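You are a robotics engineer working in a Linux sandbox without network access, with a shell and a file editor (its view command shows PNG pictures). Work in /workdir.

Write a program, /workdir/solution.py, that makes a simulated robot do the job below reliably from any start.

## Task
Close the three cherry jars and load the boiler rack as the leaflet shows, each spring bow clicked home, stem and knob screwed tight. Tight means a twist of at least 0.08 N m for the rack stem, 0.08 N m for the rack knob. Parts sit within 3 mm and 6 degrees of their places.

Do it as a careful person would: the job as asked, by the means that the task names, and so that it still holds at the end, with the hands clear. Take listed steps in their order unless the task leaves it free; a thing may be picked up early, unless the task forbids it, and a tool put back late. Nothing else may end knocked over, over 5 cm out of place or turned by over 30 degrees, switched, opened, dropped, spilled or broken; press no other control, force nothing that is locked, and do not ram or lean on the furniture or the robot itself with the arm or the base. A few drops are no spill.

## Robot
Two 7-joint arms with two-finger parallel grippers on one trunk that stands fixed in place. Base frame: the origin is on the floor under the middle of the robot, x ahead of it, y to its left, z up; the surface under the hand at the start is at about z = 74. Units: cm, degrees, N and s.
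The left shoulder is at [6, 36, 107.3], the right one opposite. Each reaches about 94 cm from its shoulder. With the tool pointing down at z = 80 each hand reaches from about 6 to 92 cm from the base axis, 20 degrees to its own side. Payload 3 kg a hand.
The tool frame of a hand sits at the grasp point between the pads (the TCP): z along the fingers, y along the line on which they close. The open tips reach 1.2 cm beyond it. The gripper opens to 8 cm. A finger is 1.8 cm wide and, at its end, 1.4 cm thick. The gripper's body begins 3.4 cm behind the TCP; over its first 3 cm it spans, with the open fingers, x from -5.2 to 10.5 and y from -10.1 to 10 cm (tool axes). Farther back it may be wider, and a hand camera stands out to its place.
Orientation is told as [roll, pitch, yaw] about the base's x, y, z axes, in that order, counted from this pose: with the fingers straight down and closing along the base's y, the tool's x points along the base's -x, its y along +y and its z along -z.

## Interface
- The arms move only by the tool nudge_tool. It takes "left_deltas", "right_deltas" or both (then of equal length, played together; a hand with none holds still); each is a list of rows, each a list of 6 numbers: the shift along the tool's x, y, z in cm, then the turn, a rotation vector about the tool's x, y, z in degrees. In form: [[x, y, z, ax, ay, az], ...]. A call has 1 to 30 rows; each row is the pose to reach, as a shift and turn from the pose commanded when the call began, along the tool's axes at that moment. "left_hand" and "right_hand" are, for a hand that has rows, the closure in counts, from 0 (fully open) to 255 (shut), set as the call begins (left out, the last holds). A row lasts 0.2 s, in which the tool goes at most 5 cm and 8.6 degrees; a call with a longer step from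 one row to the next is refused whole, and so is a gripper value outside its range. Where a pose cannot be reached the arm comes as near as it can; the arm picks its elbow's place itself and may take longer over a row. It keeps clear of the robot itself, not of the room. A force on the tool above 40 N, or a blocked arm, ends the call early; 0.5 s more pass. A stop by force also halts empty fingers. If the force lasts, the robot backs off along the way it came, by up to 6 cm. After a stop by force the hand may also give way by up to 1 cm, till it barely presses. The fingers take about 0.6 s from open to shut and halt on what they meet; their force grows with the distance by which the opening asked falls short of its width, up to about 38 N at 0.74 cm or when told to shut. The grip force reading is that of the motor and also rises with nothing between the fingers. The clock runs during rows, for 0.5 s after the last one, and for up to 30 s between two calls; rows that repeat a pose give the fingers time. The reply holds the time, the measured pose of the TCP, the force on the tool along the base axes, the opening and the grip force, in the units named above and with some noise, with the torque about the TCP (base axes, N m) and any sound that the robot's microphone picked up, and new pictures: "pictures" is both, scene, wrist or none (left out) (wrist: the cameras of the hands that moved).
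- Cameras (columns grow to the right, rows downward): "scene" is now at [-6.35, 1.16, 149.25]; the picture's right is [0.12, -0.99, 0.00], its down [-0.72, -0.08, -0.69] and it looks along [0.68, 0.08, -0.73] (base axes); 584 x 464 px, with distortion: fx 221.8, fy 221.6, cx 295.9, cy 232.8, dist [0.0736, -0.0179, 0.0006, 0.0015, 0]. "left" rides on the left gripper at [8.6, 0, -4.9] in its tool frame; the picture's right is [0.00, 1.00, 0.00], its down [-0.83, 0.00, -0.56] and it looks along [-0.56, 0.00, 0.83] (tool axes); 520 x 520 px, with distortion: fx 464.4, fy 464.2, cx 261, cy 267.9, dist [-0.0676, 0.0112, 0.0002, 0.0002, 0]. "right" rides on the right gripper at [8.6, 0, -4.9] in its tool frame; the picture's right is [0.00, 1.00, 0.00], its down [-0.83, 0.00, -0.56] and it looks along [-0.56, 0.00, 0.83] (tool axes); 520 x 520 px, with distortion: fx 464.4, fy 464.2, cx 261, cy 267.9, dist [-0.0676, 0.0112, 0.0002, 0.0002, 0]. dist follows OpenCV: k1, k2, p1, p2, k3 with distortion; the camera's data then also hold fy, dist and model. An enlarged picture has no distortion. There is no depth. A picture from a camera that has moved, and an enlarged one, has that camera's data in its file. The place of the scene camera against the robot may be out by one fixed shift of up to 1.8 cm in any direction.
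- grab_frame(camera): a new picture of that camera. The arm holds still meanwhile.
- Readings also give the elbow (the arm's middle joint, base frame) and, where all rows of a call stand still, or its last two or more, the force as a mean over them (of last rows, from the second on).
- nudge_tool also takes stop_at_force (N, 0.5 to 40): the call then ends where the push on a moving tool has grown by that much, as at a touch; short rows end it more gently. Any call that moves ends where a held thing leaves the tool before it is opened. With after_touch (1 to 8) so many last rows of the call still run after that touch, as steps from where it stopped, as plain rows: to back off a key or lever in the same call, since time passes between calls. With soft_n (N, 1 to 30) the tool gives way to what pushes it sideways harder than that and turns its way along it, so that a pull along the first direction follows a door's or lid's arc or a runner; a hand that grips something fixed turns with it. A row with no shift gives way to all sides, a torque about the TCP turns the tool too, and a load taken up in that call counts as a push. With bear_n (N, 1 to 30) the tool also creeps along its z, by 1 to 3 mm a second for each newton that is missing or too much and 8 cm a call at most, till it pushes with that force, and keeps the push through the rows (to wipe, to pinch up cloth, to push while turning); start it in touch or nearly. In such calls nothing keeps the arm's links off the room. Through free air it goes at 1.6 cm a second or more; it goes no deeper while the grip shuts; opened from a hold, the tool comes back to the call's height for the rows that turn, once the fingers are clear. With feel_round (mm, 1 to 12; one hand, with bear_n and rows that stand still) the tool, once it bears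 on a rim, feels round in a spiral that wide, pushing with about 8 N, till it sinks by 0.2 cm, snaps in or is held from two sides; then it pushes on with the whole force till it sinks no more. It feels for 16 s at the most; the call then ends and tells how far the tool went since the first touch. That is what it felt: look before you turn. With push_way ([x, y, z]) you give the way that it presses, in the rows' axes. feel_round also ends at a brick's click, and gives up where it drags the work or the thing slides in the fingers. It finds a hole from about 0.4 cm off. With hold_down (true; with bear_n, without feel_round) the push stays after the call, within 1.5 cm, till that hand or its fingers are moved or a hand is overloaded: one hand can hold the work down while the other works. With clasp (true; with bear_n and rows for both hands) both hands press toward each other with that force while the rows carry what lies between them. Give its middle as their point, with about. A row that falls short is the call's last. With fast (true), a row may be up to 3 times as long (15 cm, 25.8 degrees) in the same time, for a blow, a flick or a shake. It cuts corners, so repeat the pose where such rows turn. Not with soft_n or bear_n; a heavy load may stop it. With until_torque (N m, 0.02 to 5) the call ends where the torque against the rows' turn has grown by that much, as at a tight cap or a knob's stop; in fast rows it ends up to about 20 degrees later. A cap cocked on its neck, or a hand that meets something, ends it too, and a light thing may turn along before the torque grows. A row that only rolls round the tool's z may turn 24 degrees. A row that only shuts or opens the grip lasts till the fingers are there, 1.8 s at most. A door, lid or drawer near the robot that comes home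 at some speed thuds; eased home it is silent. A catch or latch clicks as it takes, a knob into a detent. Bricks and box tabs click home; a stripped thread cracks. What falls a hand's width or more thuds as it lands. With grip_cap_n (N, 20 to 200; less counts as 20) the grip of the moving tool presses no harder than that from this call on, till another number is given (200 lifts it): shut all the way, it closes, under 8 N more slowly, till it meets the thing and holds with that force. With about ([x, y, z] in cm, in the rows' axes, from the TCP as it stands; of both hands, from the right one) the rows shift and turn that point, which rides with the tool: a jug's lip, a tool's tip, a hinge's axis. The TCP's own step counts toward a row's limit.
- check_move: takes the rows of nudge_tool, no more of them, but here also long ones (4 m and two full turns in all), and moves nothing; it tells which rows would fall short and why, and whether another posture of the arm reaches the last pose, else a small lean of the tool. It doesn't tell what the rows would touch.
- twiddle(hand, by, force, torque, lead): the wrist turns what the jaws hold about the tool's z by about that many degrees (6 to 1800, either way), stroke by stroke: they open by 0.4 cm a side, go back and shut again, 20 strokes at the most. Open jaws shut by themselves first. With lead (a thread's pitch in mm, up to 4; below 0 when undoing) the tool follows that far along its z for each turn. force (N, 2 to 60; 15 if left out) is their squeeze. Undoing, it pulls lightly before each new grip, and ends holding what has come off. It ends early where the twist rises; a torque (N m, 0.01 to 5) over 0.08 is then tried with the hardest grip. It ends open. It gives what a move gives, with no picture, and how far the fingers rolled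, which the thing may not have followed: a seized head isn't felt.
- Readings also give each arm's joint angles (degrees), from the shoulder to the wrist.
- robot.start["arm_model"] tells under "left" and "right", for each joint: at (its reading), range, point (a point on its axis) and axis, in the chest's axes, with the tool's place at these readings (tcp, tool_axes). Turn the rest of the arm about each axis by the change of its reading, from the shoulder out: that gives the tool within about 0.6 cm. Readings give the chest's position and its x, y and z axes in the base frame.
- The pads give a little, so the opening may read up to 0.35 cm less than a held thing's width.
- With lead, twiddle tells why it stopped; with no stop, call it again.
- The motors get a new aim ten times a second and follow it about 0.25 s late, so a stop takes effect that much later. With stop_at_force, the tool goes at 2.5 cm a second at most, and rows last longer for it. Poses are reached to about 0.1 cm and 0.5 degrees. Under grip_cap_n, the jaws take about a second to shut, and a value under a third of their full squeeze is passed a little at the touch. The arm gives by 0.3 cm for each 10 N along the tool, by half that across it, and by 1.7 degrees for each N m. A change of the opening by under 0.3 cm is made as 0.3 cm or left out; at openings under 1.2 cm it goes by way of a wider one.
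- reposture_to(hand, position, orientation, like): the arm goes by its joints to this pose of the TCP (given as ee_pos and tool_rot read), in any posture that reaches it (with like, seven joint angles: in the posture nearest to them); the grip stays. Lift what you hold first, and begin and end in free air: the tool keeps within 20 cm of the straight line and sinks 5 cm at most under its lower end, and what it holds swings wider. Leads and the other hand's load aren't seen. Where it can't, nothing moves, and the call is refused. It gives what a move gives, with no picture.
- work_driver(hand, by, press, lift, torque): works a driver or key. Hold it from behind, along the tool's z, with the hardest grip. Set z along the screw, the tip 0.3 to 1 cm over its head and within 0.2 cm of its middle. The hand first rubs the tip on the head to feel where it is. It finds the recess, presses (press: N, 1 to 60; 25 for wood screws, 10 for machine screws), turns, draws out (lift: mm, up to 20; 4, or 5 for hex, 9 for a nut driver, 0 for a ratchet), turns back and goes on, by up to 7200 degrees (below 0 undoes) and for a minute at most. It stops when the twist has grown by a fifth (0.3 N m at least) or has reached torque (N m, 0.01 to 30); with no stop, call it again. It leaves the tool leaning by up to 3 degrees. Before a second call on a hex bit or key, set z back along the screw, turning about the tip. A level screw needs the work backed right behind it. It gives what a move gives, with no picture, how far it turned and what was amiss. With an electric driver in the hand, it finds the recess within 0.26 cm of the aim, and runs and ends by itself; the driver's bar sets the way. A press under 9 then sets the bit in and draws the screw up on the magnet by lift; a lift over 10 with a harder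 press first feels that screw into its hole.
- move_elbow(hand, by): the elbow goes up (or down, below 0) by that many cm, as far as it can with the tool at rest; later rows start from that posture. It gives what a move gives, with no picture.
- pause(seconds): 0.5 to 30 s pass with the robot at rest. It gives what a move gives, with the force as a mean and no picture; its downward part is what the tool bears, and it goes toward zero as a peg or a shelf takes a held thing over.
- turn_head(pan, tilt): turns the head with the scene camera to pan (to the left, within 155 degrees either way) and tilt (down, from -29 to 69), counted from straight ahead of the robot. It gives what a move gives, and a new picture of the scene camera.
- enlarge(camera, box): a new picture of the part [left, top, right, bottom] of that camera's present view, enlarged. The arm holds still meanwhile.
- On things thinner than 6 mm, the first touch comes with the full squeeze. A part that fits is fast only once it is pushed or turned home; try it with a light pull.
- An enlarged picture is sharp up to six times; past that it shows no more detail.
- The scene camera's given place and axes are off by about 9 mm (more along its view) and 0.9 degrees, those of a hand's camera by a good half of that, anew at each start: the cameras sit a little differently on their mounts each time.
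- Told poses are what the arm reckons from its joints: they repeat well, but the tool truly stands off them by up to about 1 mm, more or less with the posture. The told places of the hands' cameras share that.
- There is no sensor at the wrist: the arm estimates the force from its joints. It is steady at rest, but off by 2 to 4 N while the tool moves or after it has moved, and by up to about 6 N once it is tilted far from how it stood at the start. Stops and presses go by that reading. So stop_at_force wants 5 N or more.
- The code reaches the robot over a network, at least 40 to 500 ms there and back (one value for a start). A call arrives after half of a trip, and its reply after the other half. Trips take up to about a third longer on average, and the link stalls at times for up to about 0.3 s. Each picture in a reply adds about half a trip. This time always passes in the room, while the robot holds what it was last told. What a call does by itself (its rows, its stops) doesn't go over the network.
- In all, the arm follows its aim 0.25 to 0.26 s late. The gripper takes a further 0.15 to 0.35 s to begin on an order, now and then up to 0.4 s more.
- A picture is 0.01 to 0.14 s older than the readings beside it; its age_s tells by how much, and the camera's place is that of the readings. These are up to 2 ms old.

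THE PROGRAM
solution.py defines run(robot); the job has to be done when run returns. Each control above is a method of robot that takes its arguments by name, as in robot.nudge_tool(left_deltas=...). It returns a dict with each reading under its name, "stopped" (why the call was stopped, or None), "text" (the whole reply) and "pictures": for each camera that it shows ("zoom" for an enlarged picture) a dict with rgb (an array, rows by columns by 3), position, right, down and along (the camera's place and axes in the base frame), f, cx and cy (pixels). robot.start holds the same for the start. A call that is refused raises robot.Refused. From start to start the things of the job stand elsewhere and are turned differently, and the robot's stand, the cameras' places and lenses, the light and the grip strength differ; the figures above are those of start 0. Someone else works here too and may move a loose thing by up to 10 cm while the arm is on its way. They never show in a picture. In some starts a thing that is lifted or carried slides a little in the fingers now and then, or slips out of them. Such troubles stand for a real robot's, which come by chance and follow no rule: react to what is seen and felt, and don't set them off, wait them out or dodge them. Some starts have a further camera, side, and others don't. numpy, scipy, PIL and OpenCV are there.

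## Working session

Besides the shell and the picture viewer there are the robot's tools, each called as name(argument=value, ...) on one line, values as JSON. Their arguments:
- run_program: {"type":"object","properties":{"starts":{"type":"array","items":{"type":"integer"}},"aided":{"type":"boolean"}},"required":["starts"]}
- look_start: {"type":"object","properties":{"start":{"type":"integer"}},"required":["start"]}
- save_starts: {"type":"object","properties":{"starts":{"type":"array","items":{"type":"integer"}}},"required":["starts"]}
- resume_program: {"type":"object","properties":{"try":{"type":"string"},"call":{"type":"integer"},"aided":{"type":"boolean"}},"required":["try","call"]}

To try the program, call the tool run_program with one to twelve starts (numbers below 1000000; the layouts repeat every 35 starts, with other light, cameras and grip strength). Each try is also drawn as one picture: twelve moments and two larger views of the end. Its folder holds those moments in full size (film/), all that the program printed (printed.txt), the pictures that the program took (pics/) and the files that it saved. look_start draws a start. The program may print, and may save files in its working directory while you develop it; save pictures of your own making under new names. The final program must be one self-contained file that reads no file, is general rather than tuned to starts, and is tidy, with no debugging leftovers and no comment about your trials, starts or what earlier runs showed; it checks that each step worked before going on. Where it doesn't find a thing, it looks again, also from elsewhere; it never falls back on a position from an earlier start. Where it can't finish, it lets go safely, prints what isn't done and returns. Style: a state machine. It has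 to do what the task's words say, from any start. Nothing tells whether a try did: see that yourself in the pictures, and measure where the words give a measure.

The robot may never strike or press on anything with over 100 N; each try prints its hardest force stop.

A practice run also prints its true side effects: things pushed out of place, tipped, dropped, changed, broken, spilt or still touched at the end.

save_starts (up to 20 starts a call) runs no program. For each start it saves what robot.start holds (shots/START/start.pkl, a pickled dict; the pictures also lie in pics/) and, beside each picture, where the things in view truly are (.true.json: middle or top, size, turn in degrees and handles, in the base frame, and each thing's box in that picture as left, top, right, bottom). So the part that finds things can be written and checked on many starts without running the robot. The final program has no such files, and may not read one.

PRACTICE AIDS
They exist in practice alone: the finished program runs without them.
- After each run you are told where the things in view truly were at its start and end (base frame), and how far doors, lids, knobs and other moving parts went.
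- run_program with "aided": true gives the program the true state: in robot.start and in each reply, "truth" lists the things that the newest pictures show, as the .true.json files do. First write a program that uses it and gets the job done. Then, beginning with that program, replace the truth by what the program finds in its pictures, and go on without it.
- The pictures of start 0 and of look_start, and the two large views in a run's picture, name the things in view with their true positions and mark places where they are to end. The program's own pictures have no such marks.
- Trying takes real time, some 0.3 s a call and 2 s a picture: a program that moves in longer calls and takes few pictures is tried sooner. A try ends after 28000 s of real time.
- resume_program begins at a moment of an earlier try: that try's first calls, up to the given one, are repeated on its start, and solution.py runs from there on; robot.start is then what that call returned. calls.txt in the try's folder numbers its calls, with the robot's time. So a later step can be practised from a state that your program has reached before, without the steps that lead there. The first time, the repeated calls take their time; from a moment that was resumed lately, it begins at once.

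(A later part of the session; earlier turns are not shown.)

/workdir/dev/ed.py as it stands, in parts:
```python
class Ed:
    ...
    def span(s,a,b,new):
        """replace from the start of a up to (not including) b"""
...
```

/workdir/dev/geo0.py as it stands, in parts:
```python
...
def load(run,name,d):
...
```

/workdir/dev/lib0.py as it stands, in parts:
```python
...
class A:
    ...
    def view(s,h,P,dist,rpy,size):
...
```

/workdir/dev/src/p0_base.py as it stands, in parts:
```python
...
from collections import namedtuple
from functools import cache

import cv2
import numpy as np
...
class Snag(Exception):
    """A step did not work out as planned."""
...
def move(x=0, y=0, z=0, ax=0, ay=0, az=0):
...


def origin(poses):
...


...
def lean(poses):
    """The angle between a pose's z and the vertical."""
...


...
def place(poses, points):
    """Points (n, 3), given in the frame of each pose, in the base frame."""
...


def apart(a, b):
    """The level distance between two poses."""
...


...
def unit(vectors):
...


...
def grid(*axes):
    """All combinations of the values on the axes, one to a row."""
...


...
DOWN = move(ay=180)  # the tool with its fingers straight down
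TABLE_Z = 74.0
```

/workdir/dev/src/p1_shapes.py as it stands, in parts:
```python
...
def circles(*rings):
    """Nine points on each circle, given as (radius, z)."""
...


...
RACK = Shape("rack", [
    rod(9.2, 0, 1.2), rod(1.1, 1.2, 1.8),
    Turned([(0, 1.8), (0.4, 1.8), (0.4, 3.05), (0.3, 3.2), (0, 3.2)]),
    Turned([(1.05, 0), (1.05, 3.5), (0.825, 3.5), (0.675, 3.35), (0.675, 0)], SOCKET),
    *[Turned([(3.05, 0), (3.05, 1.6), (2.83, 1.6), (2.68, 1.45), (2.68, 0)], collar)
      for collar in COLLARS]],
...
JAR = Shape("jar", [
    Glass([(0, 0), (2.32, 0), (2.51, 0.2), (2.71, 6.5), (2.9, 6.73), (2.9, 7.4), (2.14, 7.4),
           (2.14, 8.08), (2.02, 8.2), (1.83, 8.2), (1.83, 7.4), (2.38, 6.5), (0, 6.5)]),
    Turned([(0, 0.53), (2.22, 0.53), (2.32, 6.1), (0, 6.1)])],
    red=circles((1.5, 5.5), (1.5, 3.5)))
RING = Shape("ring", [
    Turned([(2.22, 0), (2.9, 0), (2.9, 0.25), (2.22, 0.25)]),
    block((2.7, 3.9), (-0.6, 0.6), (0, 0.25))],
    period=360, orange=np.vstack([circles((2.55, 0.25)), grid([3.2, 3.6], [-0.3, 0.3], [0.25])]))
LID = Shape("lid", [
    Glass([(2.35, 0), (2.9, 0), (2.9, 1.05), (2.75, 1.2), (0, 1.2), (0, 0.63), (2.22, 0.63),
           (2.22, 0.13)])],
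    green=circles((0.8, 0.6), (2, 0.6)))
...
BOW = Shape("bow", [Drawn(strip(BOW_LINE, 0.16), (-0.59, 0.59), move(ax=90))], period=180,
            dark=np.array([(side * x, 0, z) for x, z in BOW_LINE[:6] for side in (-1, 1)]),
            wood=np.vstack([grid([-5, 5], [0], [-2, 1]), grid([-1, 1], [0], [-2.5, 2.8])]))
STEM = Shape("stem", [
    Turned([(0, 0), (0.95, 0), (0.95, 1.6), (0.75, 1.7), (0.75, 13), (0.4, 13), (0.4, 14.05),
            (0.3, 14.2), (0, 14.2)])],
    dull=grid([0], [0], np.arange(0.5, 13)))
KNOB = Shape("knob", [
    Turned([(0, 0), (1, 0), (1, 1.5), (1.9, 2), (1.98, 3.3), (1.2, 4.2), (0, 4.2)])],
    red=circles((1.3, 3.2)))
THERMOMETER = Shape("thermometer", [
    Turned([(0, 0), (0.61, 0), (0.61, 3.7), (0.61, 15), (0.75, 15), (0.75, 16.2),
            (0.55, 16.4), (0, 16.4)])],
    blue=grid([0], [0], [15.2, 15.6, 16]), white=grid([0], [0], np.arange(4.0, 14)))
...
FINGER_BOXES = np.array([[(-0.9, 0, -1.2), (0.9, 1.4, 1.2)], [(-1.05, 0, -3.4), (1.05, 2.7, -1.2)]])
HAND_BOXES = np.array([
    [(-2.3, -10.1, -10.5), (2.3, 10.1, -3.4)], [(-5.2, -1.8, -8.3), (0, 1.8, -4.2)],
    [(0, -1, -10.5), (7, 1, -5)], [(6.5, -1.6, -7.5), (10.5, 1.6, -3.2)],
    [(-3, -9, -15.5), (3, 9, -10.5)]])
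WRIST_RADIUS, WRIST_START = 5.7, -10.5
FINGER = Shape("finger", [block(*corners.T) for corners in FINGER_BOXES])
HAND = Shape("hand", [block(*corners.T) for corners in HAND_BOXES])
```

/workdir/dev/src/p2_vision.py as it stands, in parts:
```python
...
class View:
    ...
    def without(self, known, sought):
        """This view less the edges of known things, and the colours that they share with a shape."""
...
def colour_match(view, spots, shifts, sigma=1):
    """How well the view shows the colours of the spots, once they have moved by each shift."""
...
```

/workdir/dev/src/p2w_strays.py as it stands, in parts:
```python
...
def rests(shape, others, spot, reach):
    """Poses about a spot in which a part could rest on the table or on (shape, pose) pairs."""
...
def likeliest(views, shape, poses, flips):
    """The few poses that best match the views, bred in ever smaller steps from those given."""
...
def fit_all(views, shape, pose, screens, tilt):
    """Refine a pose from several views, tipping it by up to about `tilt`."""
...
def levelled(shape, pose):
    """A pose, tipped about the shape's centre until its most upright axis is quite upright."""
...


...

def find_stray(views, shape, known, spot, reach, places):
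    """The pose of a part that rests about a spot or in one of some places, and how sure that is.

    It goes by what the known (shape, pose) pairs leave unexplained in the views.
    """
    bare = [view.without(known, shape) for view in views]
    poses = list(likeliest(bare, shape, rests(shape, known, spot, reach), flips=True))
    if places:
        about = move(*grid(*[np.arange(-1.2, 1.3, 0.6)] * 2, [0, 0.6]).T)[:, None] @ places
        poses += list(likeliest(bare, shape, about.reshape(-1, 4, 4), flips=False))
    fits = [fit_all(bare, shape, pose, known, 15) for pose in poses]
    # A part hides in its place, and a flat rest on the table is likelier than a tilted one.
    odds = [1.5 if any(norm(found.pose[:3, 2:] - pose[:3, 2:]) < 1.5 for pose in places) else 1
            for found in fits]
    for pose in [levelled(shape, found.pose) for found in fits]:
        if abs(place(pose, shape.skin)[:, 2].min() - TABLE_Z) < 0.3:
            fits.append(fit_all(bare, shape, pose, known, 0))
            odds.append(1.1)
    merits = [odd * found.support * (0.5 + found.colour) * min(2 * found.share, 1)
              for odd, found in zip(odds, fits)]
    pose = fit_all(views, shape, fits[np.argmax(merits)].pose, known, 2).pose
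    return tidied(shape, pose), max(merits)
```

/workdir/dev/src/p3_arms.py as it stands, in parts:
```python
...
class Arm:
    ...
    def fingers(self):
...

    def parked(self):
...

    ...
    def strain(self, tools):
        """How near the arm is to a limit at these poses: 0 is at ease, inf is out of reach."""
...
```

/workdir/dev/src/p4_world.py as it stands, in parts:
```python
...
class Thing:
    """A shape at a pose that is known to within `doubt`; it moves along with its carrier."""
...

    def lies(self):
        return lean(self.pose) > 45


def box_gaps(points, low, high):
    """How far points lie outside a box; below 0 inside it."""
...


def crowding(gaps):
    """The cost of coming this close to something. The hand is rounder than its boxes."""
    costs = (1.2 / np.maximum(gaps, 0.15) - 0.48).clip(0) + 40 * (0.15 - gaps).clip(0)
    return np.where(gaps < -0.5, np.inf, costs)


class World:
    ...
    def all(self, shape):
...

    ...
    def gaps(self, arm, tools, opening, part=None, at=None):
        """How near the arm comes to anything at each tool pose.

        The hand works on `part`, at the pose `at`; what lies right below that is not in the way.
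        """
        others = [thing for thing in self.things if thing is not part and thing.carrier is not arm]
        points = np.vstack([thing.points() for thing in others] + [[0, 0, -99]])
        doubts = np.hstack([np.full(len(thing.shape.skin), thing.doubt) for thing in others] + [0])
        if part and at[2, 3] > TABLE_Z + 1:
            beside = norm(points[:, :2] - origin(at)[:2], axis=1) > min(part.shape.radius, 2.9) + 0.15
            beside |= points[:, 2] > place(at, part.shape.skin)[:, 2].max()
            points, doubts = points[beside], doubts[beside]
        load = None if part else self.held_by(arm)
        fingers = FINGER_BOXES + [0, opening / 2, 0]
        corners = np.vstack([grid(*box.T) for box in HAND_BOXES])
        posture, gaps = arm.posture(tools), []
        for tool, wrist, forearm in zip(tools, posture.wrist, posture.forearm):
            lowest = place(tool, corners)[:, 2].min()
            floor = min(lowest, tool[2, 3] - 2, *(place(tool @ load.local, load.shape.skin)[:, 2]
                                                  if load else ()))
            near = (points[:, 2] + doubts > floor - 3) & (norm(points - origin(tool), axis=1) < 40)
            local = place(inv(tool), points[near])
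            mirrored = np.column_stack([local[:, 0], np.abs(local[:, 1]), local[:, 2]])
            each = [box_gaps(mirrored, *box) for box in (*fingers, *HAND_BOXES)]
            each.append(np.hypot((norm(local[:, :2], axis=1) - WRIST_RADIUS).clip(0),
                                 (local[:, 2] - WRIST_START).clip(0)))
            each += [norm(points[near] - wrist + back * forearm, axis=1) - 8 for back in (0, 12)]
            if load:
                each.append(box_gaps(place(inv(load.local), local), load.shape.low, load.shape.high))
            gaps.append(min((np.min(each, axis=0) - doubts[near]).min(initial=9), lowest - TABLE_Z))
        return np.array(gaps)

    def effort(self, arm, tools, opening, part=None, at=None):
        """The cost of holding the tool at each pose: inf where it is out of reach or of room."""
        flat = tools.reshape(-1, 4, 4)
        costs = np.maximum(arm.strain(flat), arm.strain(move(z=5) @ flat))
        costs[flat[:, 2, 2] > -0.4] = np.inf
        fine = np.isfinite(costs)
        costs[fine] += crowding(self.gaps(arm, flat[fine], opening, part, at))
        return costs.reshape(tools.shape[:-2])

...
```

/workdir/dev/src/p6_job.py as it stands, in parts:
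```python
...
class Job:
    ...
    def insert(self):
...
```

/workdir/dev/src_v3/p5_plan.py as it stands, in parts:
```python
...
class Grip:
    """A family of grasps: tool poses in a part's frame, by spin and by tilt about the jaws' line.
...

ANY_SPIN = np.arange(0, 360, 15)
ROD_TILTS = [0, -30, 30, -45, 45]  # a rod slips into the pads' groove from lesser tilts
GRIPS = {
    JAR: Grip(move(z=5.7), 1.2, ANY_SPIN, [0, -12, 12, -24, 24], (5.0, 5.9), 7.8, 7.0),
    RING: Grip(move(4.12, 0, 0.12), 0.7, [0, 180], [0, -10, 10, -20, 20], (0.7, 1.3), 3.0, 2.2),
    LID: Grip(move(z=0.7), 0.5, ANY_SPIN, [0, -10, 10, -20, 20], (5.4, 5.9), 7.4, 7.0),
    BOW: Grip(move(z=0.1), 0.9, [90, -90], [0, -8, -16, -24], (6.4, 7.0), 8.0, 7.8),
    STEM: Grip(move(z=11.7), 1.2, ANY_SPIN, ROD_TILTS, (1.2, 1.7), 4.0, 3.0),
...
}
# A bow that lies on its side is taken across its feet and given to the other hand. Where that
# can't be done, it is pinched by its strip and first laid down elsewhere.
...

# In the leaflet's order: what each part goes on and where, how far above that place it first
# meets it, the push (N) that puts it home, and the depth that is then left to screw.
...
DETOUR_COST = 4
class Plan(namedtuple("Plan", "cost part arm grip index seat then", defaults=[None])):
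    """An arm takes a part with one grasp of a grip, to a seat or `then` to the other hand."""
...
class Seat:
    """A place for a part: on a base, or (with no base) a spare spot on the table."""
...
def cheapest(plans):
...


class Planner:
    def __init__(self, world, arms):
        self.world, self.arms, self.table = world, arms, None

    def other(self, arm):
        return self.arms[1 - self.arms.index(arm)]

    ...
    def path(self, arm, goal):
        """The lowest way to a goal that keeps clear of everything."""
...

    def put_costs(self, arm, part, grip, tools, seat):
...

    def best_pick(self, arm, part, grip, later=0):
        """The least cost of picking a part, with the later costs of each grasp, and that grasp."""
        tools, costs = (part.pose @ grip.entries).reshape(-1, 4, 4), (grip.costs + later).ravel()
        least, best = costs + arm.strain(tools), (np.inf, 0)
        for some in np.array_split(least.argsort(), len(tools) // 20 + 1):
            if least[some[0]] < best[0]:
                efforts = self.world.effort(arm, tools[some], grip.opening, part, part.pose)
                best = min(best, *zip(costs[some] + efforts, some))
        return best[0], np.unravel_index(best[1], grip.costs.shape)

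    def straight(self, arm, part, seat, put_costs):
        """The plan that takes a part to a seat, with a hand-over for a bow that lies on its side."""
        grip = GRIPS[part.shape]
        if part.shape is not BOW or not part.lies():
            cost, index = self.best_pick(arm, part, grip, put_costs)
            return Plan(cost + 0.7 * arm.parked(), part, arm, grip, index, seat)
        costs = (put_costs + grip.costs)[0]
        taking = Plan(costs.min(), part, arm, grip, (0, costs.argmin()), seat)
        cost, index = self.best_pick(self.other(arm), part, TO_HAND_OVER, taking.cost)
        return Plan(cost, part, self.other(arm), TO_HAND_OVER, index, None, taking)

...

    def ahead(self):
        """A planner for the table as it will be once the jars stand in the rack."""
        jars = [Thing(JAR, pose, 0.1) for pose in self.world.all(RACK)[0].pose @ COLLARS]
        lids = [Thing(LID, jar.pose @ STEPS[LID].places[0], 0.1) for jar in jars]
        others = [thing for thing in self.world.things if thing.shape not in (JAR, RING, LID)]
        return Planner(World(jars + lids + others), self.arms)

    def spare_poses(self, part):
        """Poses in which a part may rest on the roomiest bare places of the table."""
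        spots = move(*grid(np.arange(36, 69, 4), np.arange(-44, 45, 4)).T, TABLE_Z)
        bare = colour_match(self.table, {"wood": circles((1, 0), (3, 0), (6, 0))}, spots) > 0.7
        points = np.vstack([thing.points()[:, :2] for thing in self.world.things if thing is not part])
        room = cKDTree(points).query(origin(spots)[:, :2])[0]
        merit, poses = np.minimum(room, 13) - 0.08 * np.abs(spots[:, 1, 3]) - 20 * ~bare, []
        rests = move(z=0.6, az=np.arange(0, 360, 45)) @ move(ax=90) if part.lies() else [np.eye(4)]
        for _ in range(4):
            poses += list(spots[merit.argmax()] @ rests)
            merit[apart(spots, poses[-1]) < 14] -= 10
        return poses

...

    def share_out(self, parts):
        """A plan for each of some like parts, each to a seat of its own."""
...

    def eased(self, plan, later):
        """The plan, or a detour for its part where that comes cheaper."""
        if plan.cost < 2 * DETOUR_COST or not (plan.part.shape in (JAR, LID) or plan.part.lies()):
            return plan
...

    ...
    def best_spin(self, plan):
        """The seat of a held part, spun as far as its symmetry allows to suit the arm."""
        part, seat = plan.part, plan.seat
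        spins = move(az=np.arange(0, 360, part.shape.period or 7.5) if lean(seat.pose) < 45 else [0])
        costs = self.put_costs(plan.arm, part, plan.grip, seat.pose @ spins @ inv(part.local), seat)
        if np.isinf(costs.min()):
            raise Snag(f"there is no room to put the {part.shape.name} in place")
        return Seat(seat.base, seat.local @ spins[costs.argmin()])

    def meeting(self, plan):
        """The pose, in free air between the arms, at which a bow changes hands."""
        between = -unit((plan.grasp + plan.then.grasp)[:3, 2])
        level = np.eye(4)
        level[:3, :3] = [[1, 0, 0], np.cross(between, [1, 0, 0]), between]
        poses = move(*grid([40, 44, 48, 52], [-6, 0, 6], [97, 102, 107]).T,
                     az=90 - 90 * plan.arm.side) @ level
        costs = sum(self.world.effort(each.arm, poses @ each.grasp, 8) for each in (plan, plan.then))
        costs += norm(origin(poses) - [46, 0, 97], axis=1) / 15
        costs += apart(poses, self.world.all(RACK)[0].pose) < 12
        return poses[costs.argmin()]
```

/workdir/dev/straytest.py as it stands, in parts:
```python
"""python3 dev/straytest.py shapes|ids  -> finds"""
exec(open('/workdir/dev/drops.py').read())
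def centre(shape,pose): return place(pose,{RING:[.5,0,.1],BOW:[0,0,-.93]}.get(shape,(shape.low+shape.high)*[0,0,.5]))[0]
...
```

```bash
cd /workdir; python3 - <<'E'
import sys; sys.path.insert(0,'/workdir/dev'); from ed import Ed
e=Ed('p2w')
e.span('''def find_stray(''','''    for pose in [levelled''','''def find_stray(views, shape, known, spot, reach, seats, homes):
    """The pose of a part that rests about a spot or in a place made for it, and how clear it is.

    It goes by what the known (shape, pose) pairs leave unexplained in the views.
    """
    bare = [view.without(known, shape) for view in views]
    poses = list(likeliest(bare, shape, rests(shape, known, spot, reach), flips=True))
    about = move(*grid(*[np.arange(-1.2, 1.3, 0.6)] * 2, [0, 0.6]).T)[:, None]
    for places in filter(None, (seats, homes)):
        poses += list(likeliest(bare, shape, (about @ places).reshape(-1, 4, 4), flips=False))
    fits = [fit_all(bare, shape, pose, known, 15) for pose in poses]
    # A part shows little in its seat, and a flat rest on the table is likelier than a tilted one.
    odds = [1.7 if any(norm((found.pose - seat)[:, 2:]) < 1.5 and (found.pose - seat)[2, 3] > -0.6
                       for seat in seats) else 1 for found in fits]
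''')

e=Ed('p4')
e.rep('''    def lies(self):
        return lean(self.pose) > 45


''','''
''')
e.rep('''def crowding(gaps):''','''def hand_gaps(points, opening):
    """How far points, in the tool's frame, lie outside the hand and its wrist."""
    mirrored = np.column_stack([points[:, 0], np.abs(points[:, 1]), points[:, 2]])
    boxes = [box_gaps(mirrored, *box) for box in (*FINGER_BOXES + [0, opening / 2, 0], *HAND_BOXES)]
    wrist = np.hypot((norm(points[:, :2], axis=1) - WRIST_RADIUS).clip(0),
                     (points[:, 2] - WRIST_START).clip(0))
    return np.min([*boxes, wrist], axis=0)


def crowding(gaps):''')
e.span('''        if part and at[2, 3] > TABLE_Z + 1:''','''            beside = norm''','''        if part and at[2, 3] > TABLE_Z + 1 and lean(at) < 8:
''')
e.span('''        fingers = FINGER_BOXES + [0''','''    def effort''','''        corners = np.vstack([grid(*box.T) for box in HAND_BOXES])
        tips = grid([-0.9, 0.9], [-opening / 2 - 1.4, opening / 2 + 1.4], [1.2])
        posture, gaps = arm.posture(tools), []
        for tool, wrist, forearm in zip(tools, posture.wrist, posture.forearm):
            body, tip = (place(tool, each)[:, 2].min() for each in (corners, tips))
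            floor = min(body, tip, *(place(tool @ load.local, load.shape.hull)[:, 2] if load else ()))
            near = (points[:, 2] + doubts > floor - 3) & (norm(points - origin(tool), axis=1) < 40)
            local = place(inv(tool), points[near])
            each = [hand_gaps(local, opening)]
            each += [norm(points[near] - wrist + back * forearm, axis=1) - 8 for back in (0, 12)]
            if load:
                each.append(box_gaps(place(inv(load.local), local), load.shape.low, load.shape.high))
            gaps.append(min((np.min(each, axis=0) - doubts[near]).min(initial=9), body - TABLE_Z,
                            9 if tip > TABLE_Z - 0.3 else -1))
        return np.array(gaps)

''')

e=Ed('p5')
e.rep("ANY_SPIN = np.arange(0, 360, 15)","ANY_SPIN = np.arange(0, 360, 15)")
e.span('''# A bow that lies on its side is taken''','''# In the leaflet's order''','''
def sideways(z, camera):
    """Points on a part's axis to take it by from its y, with the camera toward (1) or from its top."""
    return move(z=z, ax=-90) @ move(az=np.multiply(camera, 90))


# A ring that lies on something flat is taken with the very tips.
LOW_TAB = Grip(move(4.12, 0, 0.12), 0.3, [0, 180], [0], (0.7, 1.3), 3.0, 2.2)
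# A part that lies on its side or upside down is taken so and given to the other hand.
TO_HAND_OVER = {
    JAR: Grip(sideways(2.6, -1), 1.2, [0], [0, -12], (4.8, 5.6), 7.8, 7.0),
    LID: Grip(move(z=0.5, ax=180), 0.5, ANY_SPIN, [0, -10, 10], (5.4, 5.9), 7.4, 7.0),
    BOW: Grip(sideways(-2.2, -1), 0.38, [0], [0, -12], (6.4, 7.0), 8.0, 8.0),
    STEM: Grip(sideways([6, 4, 8, 3], [-1, -1, -1, 1]), 0.6, [0], [0], (1.2, 1.7), 3.6, 3.6),
    KNOB: Grip(np.concatenate([sideways([0.45], -1), move(z=0.5, az=ANY_SPIN) @ move(ax=180)]),
               0.7, [0], [0], (1.7, 2.2), 4.0, 4.0),
    THERMOMETER: Grip(sideways([8, 5.5, 11, 5.5], [-1, -1, -1, 1]), 0.5, [0], [0], (0.9, 1.5), 3.6, 3.6),
}
# Where none of that can be done, a part is first laid down elsewhere: a bow pinched by its
# strip, a ring by its wall.
PINCH = Grip(move([0, 0.85, -0.85, 3.29, -3.29], 0.6, [0, 0.17, 0.17, -1.15, -1.15], ax=-90)
             @ move(az=[0, -22, 22, -87, 87]), 0.7, [0, 180], np.arange(-18, 43, 6), (-1, 0.6),
             1.5, 1.5, skews=move(0, 0, 0, *grid([0, -7, 7], [0], [0, -9, 9]).T))
WALL = Grip(move(az=np.arange(45, 316, 15)) @ move(2.5, 0, 0.12), 0.35, [90, -90], [0], (0.2, 0.9),
            1.8, 1.8)
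TO_LAY_DOWN = {JAR: GRIPS[JAR], RING: WALL, LID: GRIPS[LID], BOW: PINCH, KNOB: GRIPS[KNOB]}

''')
e.rep('''        self.world, self.arms, self.table = world, arms, None
''','''        self.world, self.arms, self.table = world, arms, None
        self.failed = []  # tool poses at which a grasp came to nothing
''')
e.rep('''        least, best = costs + arm.strain(tools), (np.inf, 0)
''','''        costs = costs + sum(15 * (norm(tools - tool, axis=(1, 2)) < 0.8) for tool in self.failed)
        least, best = costs + arm.strain(tools), (np.inf, 0)
''')
e.span('''    def straight(''','''    def ahead(''','''    def straight(self, arm, part, seat, grip, put_costs):
        """The plan that takes a part to a seat in an arm's grip, from the other hand if need be."""
        cost, index = self.best_pick(arm, part, grip, put_costs)
        plan = Plan(cost + 0.7 * arm.parked(), part, arm, grip, index, seat)
        if part.pose[2, 2] > 0.7:
            return plan
        costs, giving = (put_costs + grip.costs)[0], TO_HAND_OVER[part.shape]
        taking = Plan(costs.min(), part, arm, grip, (0, costs.argmin()), seat)
        cost, index = self.best_pick(self.other(arm), part, giving, taking.cost)
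        return cheapest([Plan(cost, part, self.other(arm), giving, index, None, taking), plan])

    def direct(self, parts, seats):
        """The best plan for each of some like parts (rows) and each seat (columns)."""
        shape, columns = parts[0].shape, []
        for seat in seats:
            ways = []
            for arm, grip in product(self.arms, [GRIPS[shape], LOW_TAB][:1 + (shape is RING)]):
                costs = self.put_costs(arm, parts[0], grip, seat.pose @ grip.poses, seat)
                # A ring held the other way round is hard to see; other parts can be put at any spin.
                costs = costs + [[0], [3]] if shape is RING else costs.min(0, keepdims=True)
                ways.append((arm, grip, costs + 5 * (grip is LOW_TAB)))
            columns.append([cheapest(self.straight(arm, part, seat, grip, costs)
                                     for arm, grip, costs in ways) for part in parts])
        return list(zip(*columns))

''')
e.rep("if part.pose[2, 2] > 0.7:","if part.pose[2, 2] > 0.7 or part.shape is RING:")
e.span('''    def spare_poses(''','''    def share_out''','''    def spare_poses(self, part, grasp):
        """Poses in which a hand, from above, may rest a part on the roomiest bare places."""
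        spots = move(*grid(np.arange(36, 69, 4), np.arange(-44, 45, 4)).T, TABLE_Z)
        bare = colour_match(self.table, {"wood": circles((1, 0), (3, 0), (6, 0))}, spots) > 0.7
        points = np.vstack([thing.points()[:, :2] for thing in self.world.things if thing is not part])
        room = cKDTree(points).query(origin(spots)[:, :2])[0]
        merit, poses = np.minimum(room, 13) - 0.08 * np.abs(spots[:, 1, 3]) - 20 * ~bare, []
        rest = levelled(part.shape, DOWN @ inv(grasp))
        body = place(rest, part.shape.skin)
        rest = move(*-body.mean(0)[:2], -body[:, 2].min()) @ rest
        for _ in range(4):
            poses += list(spots[merit.argmax()] @ move(az=np.arange(0, 360, 45)) @ rest)
            merit[apart(spots, spots[merit.argmax()]) < 14] -= 10
        return np.array(poses)

    def detour(self, part, seat, later):
        """The plan that lays a part down where it is easier to take, going by the planner `later`."""
        grip, plans = TO_LAY_DOWN[part.shape], []
        spares = self.spare_poses(part, grip.poses[0, 0])
        ghosts = [Thing(part.shape, pose, 0.1) for pose in spares]
        costs = DETOUR_COST + np.array([plan.cost for plan, in later.direct(ghosts, [seat])])
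        for arm in self.arms:
            cost, index = self.best_pick(arm, part, grip)
            tools = move(z=0.3) @ spares @ grip.poses[index]
            totals = cost + costs + self.world.effort(arm, tools, grip.release, part, spares[0])
            plans.append(Plan(totals.min(), part, arm, grip, index, Seat(None, spares[totals.argmin()])))
        return cheapest(plans)

    def aside(self, plan):
        """The plan changed so that its part, which is in hand, goes down on the table."""
        spares = self.spare_poses(plan.part, plan.grasp)
        tools = move(z=0.6) @ spares @ plan.grasp
        costs = self.world.effort(plan.arm, tools, plan.grip.release, plan.part, spares[0])
        return plan._replace(seat=Seat(None, spares[costs.argmin()]), then=None)

''')
e.rep("if plan.cost < 2 * DETOUR_COST or not (plan.part.shape in (JAR, LID) or plan.part.lies()):","if plan.cost < 2 * DETOUR_COST or plan.part.shape not in TO_LAY_DOWN:")
e.span('''        part, seat = plan.part, plan.seat
        spins''','''        costs = self.put_costs(plan.arm''','''        part, seat = plan.part, plan.seat
        if not seat.base:
            return seat
        spins = move(az=np.arange(0, 360, part.shape.period or 7.5))
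''')
e.span('''    def meeting(''',None,'''    def meeting(self, plan):
        """The pose in free air at which a part changes hands, and the plan from there on."""
        giver, taking, options = plan.arm, plan.then, []
        hand = np.vstack([HAND.skin, *(place(inv(giver.pose) @ pose, FINGER.skin)
                                       for _, pose in giver.fingers())])
        places = move(*grid([40, 44, 48, 52], [-6, 0, 6], [97, 102, 107]).T)[:, None]
        for spin in range(len(taking.grip.poses)):
            then = taking._replace(index=(spin, taking.index[1]))
            room = hand_gaps(place(inv(then.grasp) @ plan.grasp, hand), then.grip.opening).min()
            if room > 0.1:
                # Each hand comes from its own side, and as far as may be from above.
                across = giver.side * unit((then.grasp - plan.grasp)[:3, 2])
                level = move(0, 0, 0, *unit(np.cross(across, [0, 1, 0]) + [1e-6, 0, 0])
                             * np.degrees(np.arccos(across[1].clip(-1, 1))))
                poses = (places @ move(ay=ANY_SPIN) @ level).reshape(-1, 4, 4)
                costs = crowding(room) + norm(origin(poses) - [46, 0, 97], axis=1) / 15
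                costs += apart(poses, self.world.all(RACK)[0].pose) < 12
                for each in (plan, then):
                    costs += each.arm.strain(poses @ each.grasp) + 4 * (poses @ each.grasp)[:, 2, 2]
                options += [(costs[index], poses[index], then) for index in costs.argsort()[:36]]
        options = [(cost + sum(crowding(self.world.gaps(each.arm, (pose @ each.grasp)[None], 8))[0]
                               for each in (plan, then)), pose, then)
                   for cost, pose, then in sorted(options, key=lambda option: option[0])[:60]]
        if not options or np.isinf(min(option[0] for option in options)):
            raise Snag(f"the hands can't meet to pass the {plan.part.shape.name}")
        return min(options, key=lambda option: option[0])[1:]
''')
Ed('p0').rep("from functools import cache\n","from functools import cache\nfrom itertools import product\n")
E
grep -n "lies()" dev/src/*.py dev/*.py | cut -c1-120
```

```text
(no output)
```

```bash
cd /workdir; ls; ls dev dev/src; wc -l dev/src/*; cat dev/build.py; cat dev/src/p0_base.py
```

```text
dev
pics
runs
shots
solution.py
start0
dev:
ba.py
build.py
cal0.py
cal1.py
drops.py
ed.py
explore_base.py
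geo0.py
geo1.py
lab.py
lg.sh
lib0.py
m0.py
mont.py
plansim.py
prof.py
replay.py
scene_errors.pkl
shots35a.pkl
src
src_v1
src_v2
src_v3
straytest.py
survey0.pkl
survey12.pkl
survey15.pkl
survey18.pkl
survey4.pkl
survey9.pkl
surveyb0.pkl
surveyb18.pkl
surveyb9.pkl
survtest.py
worlds20.pkl
x_dev.py
x_drop.py
x_measure.py
x_nominal.py
x_q.py
x_survey.py
x_tiles.py

dev/src:
p0_base.py
p1_shapes.py
p2_vision.py
p2w_strays.py
p3_arms.py
p4_world.py
p5_plan.py
p6_job.py
   93 dev/src/p0_base.py
  261 dev/src/p1_shapes.py
  358 dev/src/p2_vision.py
  123 dev/src/p2w_strays.py
  193 dev/src/p3_arms.py
  208 dev/src/p4_world.py
  295 dev/src/p5_plan.py
  388 dev/src/p6_job.py
 1919 total
"""python3 dev/build.py [extra files...] -> solution.py"""
import sys,glob
parts=sorted(glob.glob('/workdir/dev/src/p*.py'))
src=''.join(open(p).read() for p in parts)
for e in sys.argv[1:]: src+='\n\n'+open(e).read()
open('/workdir/solution.py','w').write(src)
compile(src,'solution.py','exec')
print(len(src.splitlines()),'lines')
"""Close three cherry jars and load the boiler rack with a two-armed robot.

Lengths are in cm, angles in degrees, and poses are 4x4 matrices in the base frame. Things are
found by fitting the edges of their solid models to the pictures; `Job` is the state machine.
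"""
from collections import namedtuple
from functools import cache
from itertools import product

import cv2
import numpy as np
from numpy.linalg import inv, norm
from scipy.ndimage import minimum_filter
from scipy.optimize import least_squares, linear_sum_assignment
from scipy.spatial import cKDTree
from scipy.spatial.transform import Rotation


class Snag(Exception):
    """A step did not work out as planned."""


# ------------------------------------------------------------------------------------------------
# Poses. All helpers also take stacks of values.
# ------------------------------------------------------------------------------------------------

def motion(steps):
    """The pose for a shift and a rotation vector, [x, y, z, ax, ay, az]."""
    steps = np.asarray(steps, float)
    flat = steps.reshape(-1, 6)
    poses = np.tile(np.eye(4), (len(flat), 1, 1))
    poses[:, :3, :3] = Rotation.from_rotvec(flat[:, 3:], degrees=True).as_matrix()
    poses[:, :3, 3] = flat[:, :3]
    return poses.reshape(steps.shape[:-1] + (4, 4))


def steps_of(poses):
    """The inverse of `motion`."""
    turns = Rotation.from_matrix(poses[..., :3, :3].reshape(-1, 3, 3)).as_rotvec(degrees=True)
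    return np.concatenate([origin(poses), turns.reshape(poses.shape[:-2] + (3,))], -1)


def move(x=0, y=0, z=0, ax=0, ay=0, az=0):
    return motion(np.stack(np.broadcast_arrays(x, y, z, ax, ay, az), -1))


def origin(poses):
    return poses[..., :3, 3]


def heading(poses):
    return np.degrees(np.arctan2(poses[..., 1, 0], poses[..., 0, 0]))


def lean(poses):
    """The angle between a pose's z and the vertical."""
    return np.degrees(np.arccos(np.minimum(np.abs(poses[..., 2, 2]), 1)))


def rotate(poses, vectors):
    return vectors @ np.swapaxes(poses[..., :3, :3], -1, -2)


def place(poses, points):
    """Points (n, 3), given in the frame of each pose, in the base frame."""
    return rotate(poses, np.atleast_2d(points)) + origin(poses)[..., None, :]


def apart(a, b):
    """The level distance between two poses."""
    return norm(origin(a - b)[..., :2], axis=-1)


def dot(a, b):
    return np.einsum("...i,...i", a, b)


def unit(vectors):
    return vectors / (norm(vectors, axis=-1, keepdims=True) + 1e-12)


def wrap(angle):
    return (angle + 180) % 360 - 180


def grid(*axes):
    """All combinations of the values on the axes, one to a row."""
    return np.stack(np.meshgrid(*axes, indexing="ij"), -1).reshape(-1, len(axes))


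UP = np.array([0.0, 0.0, 1.0])
DOWN = move(ay=180)  # the tool with its fingers straight down
TABLE_Z = 74.0
```

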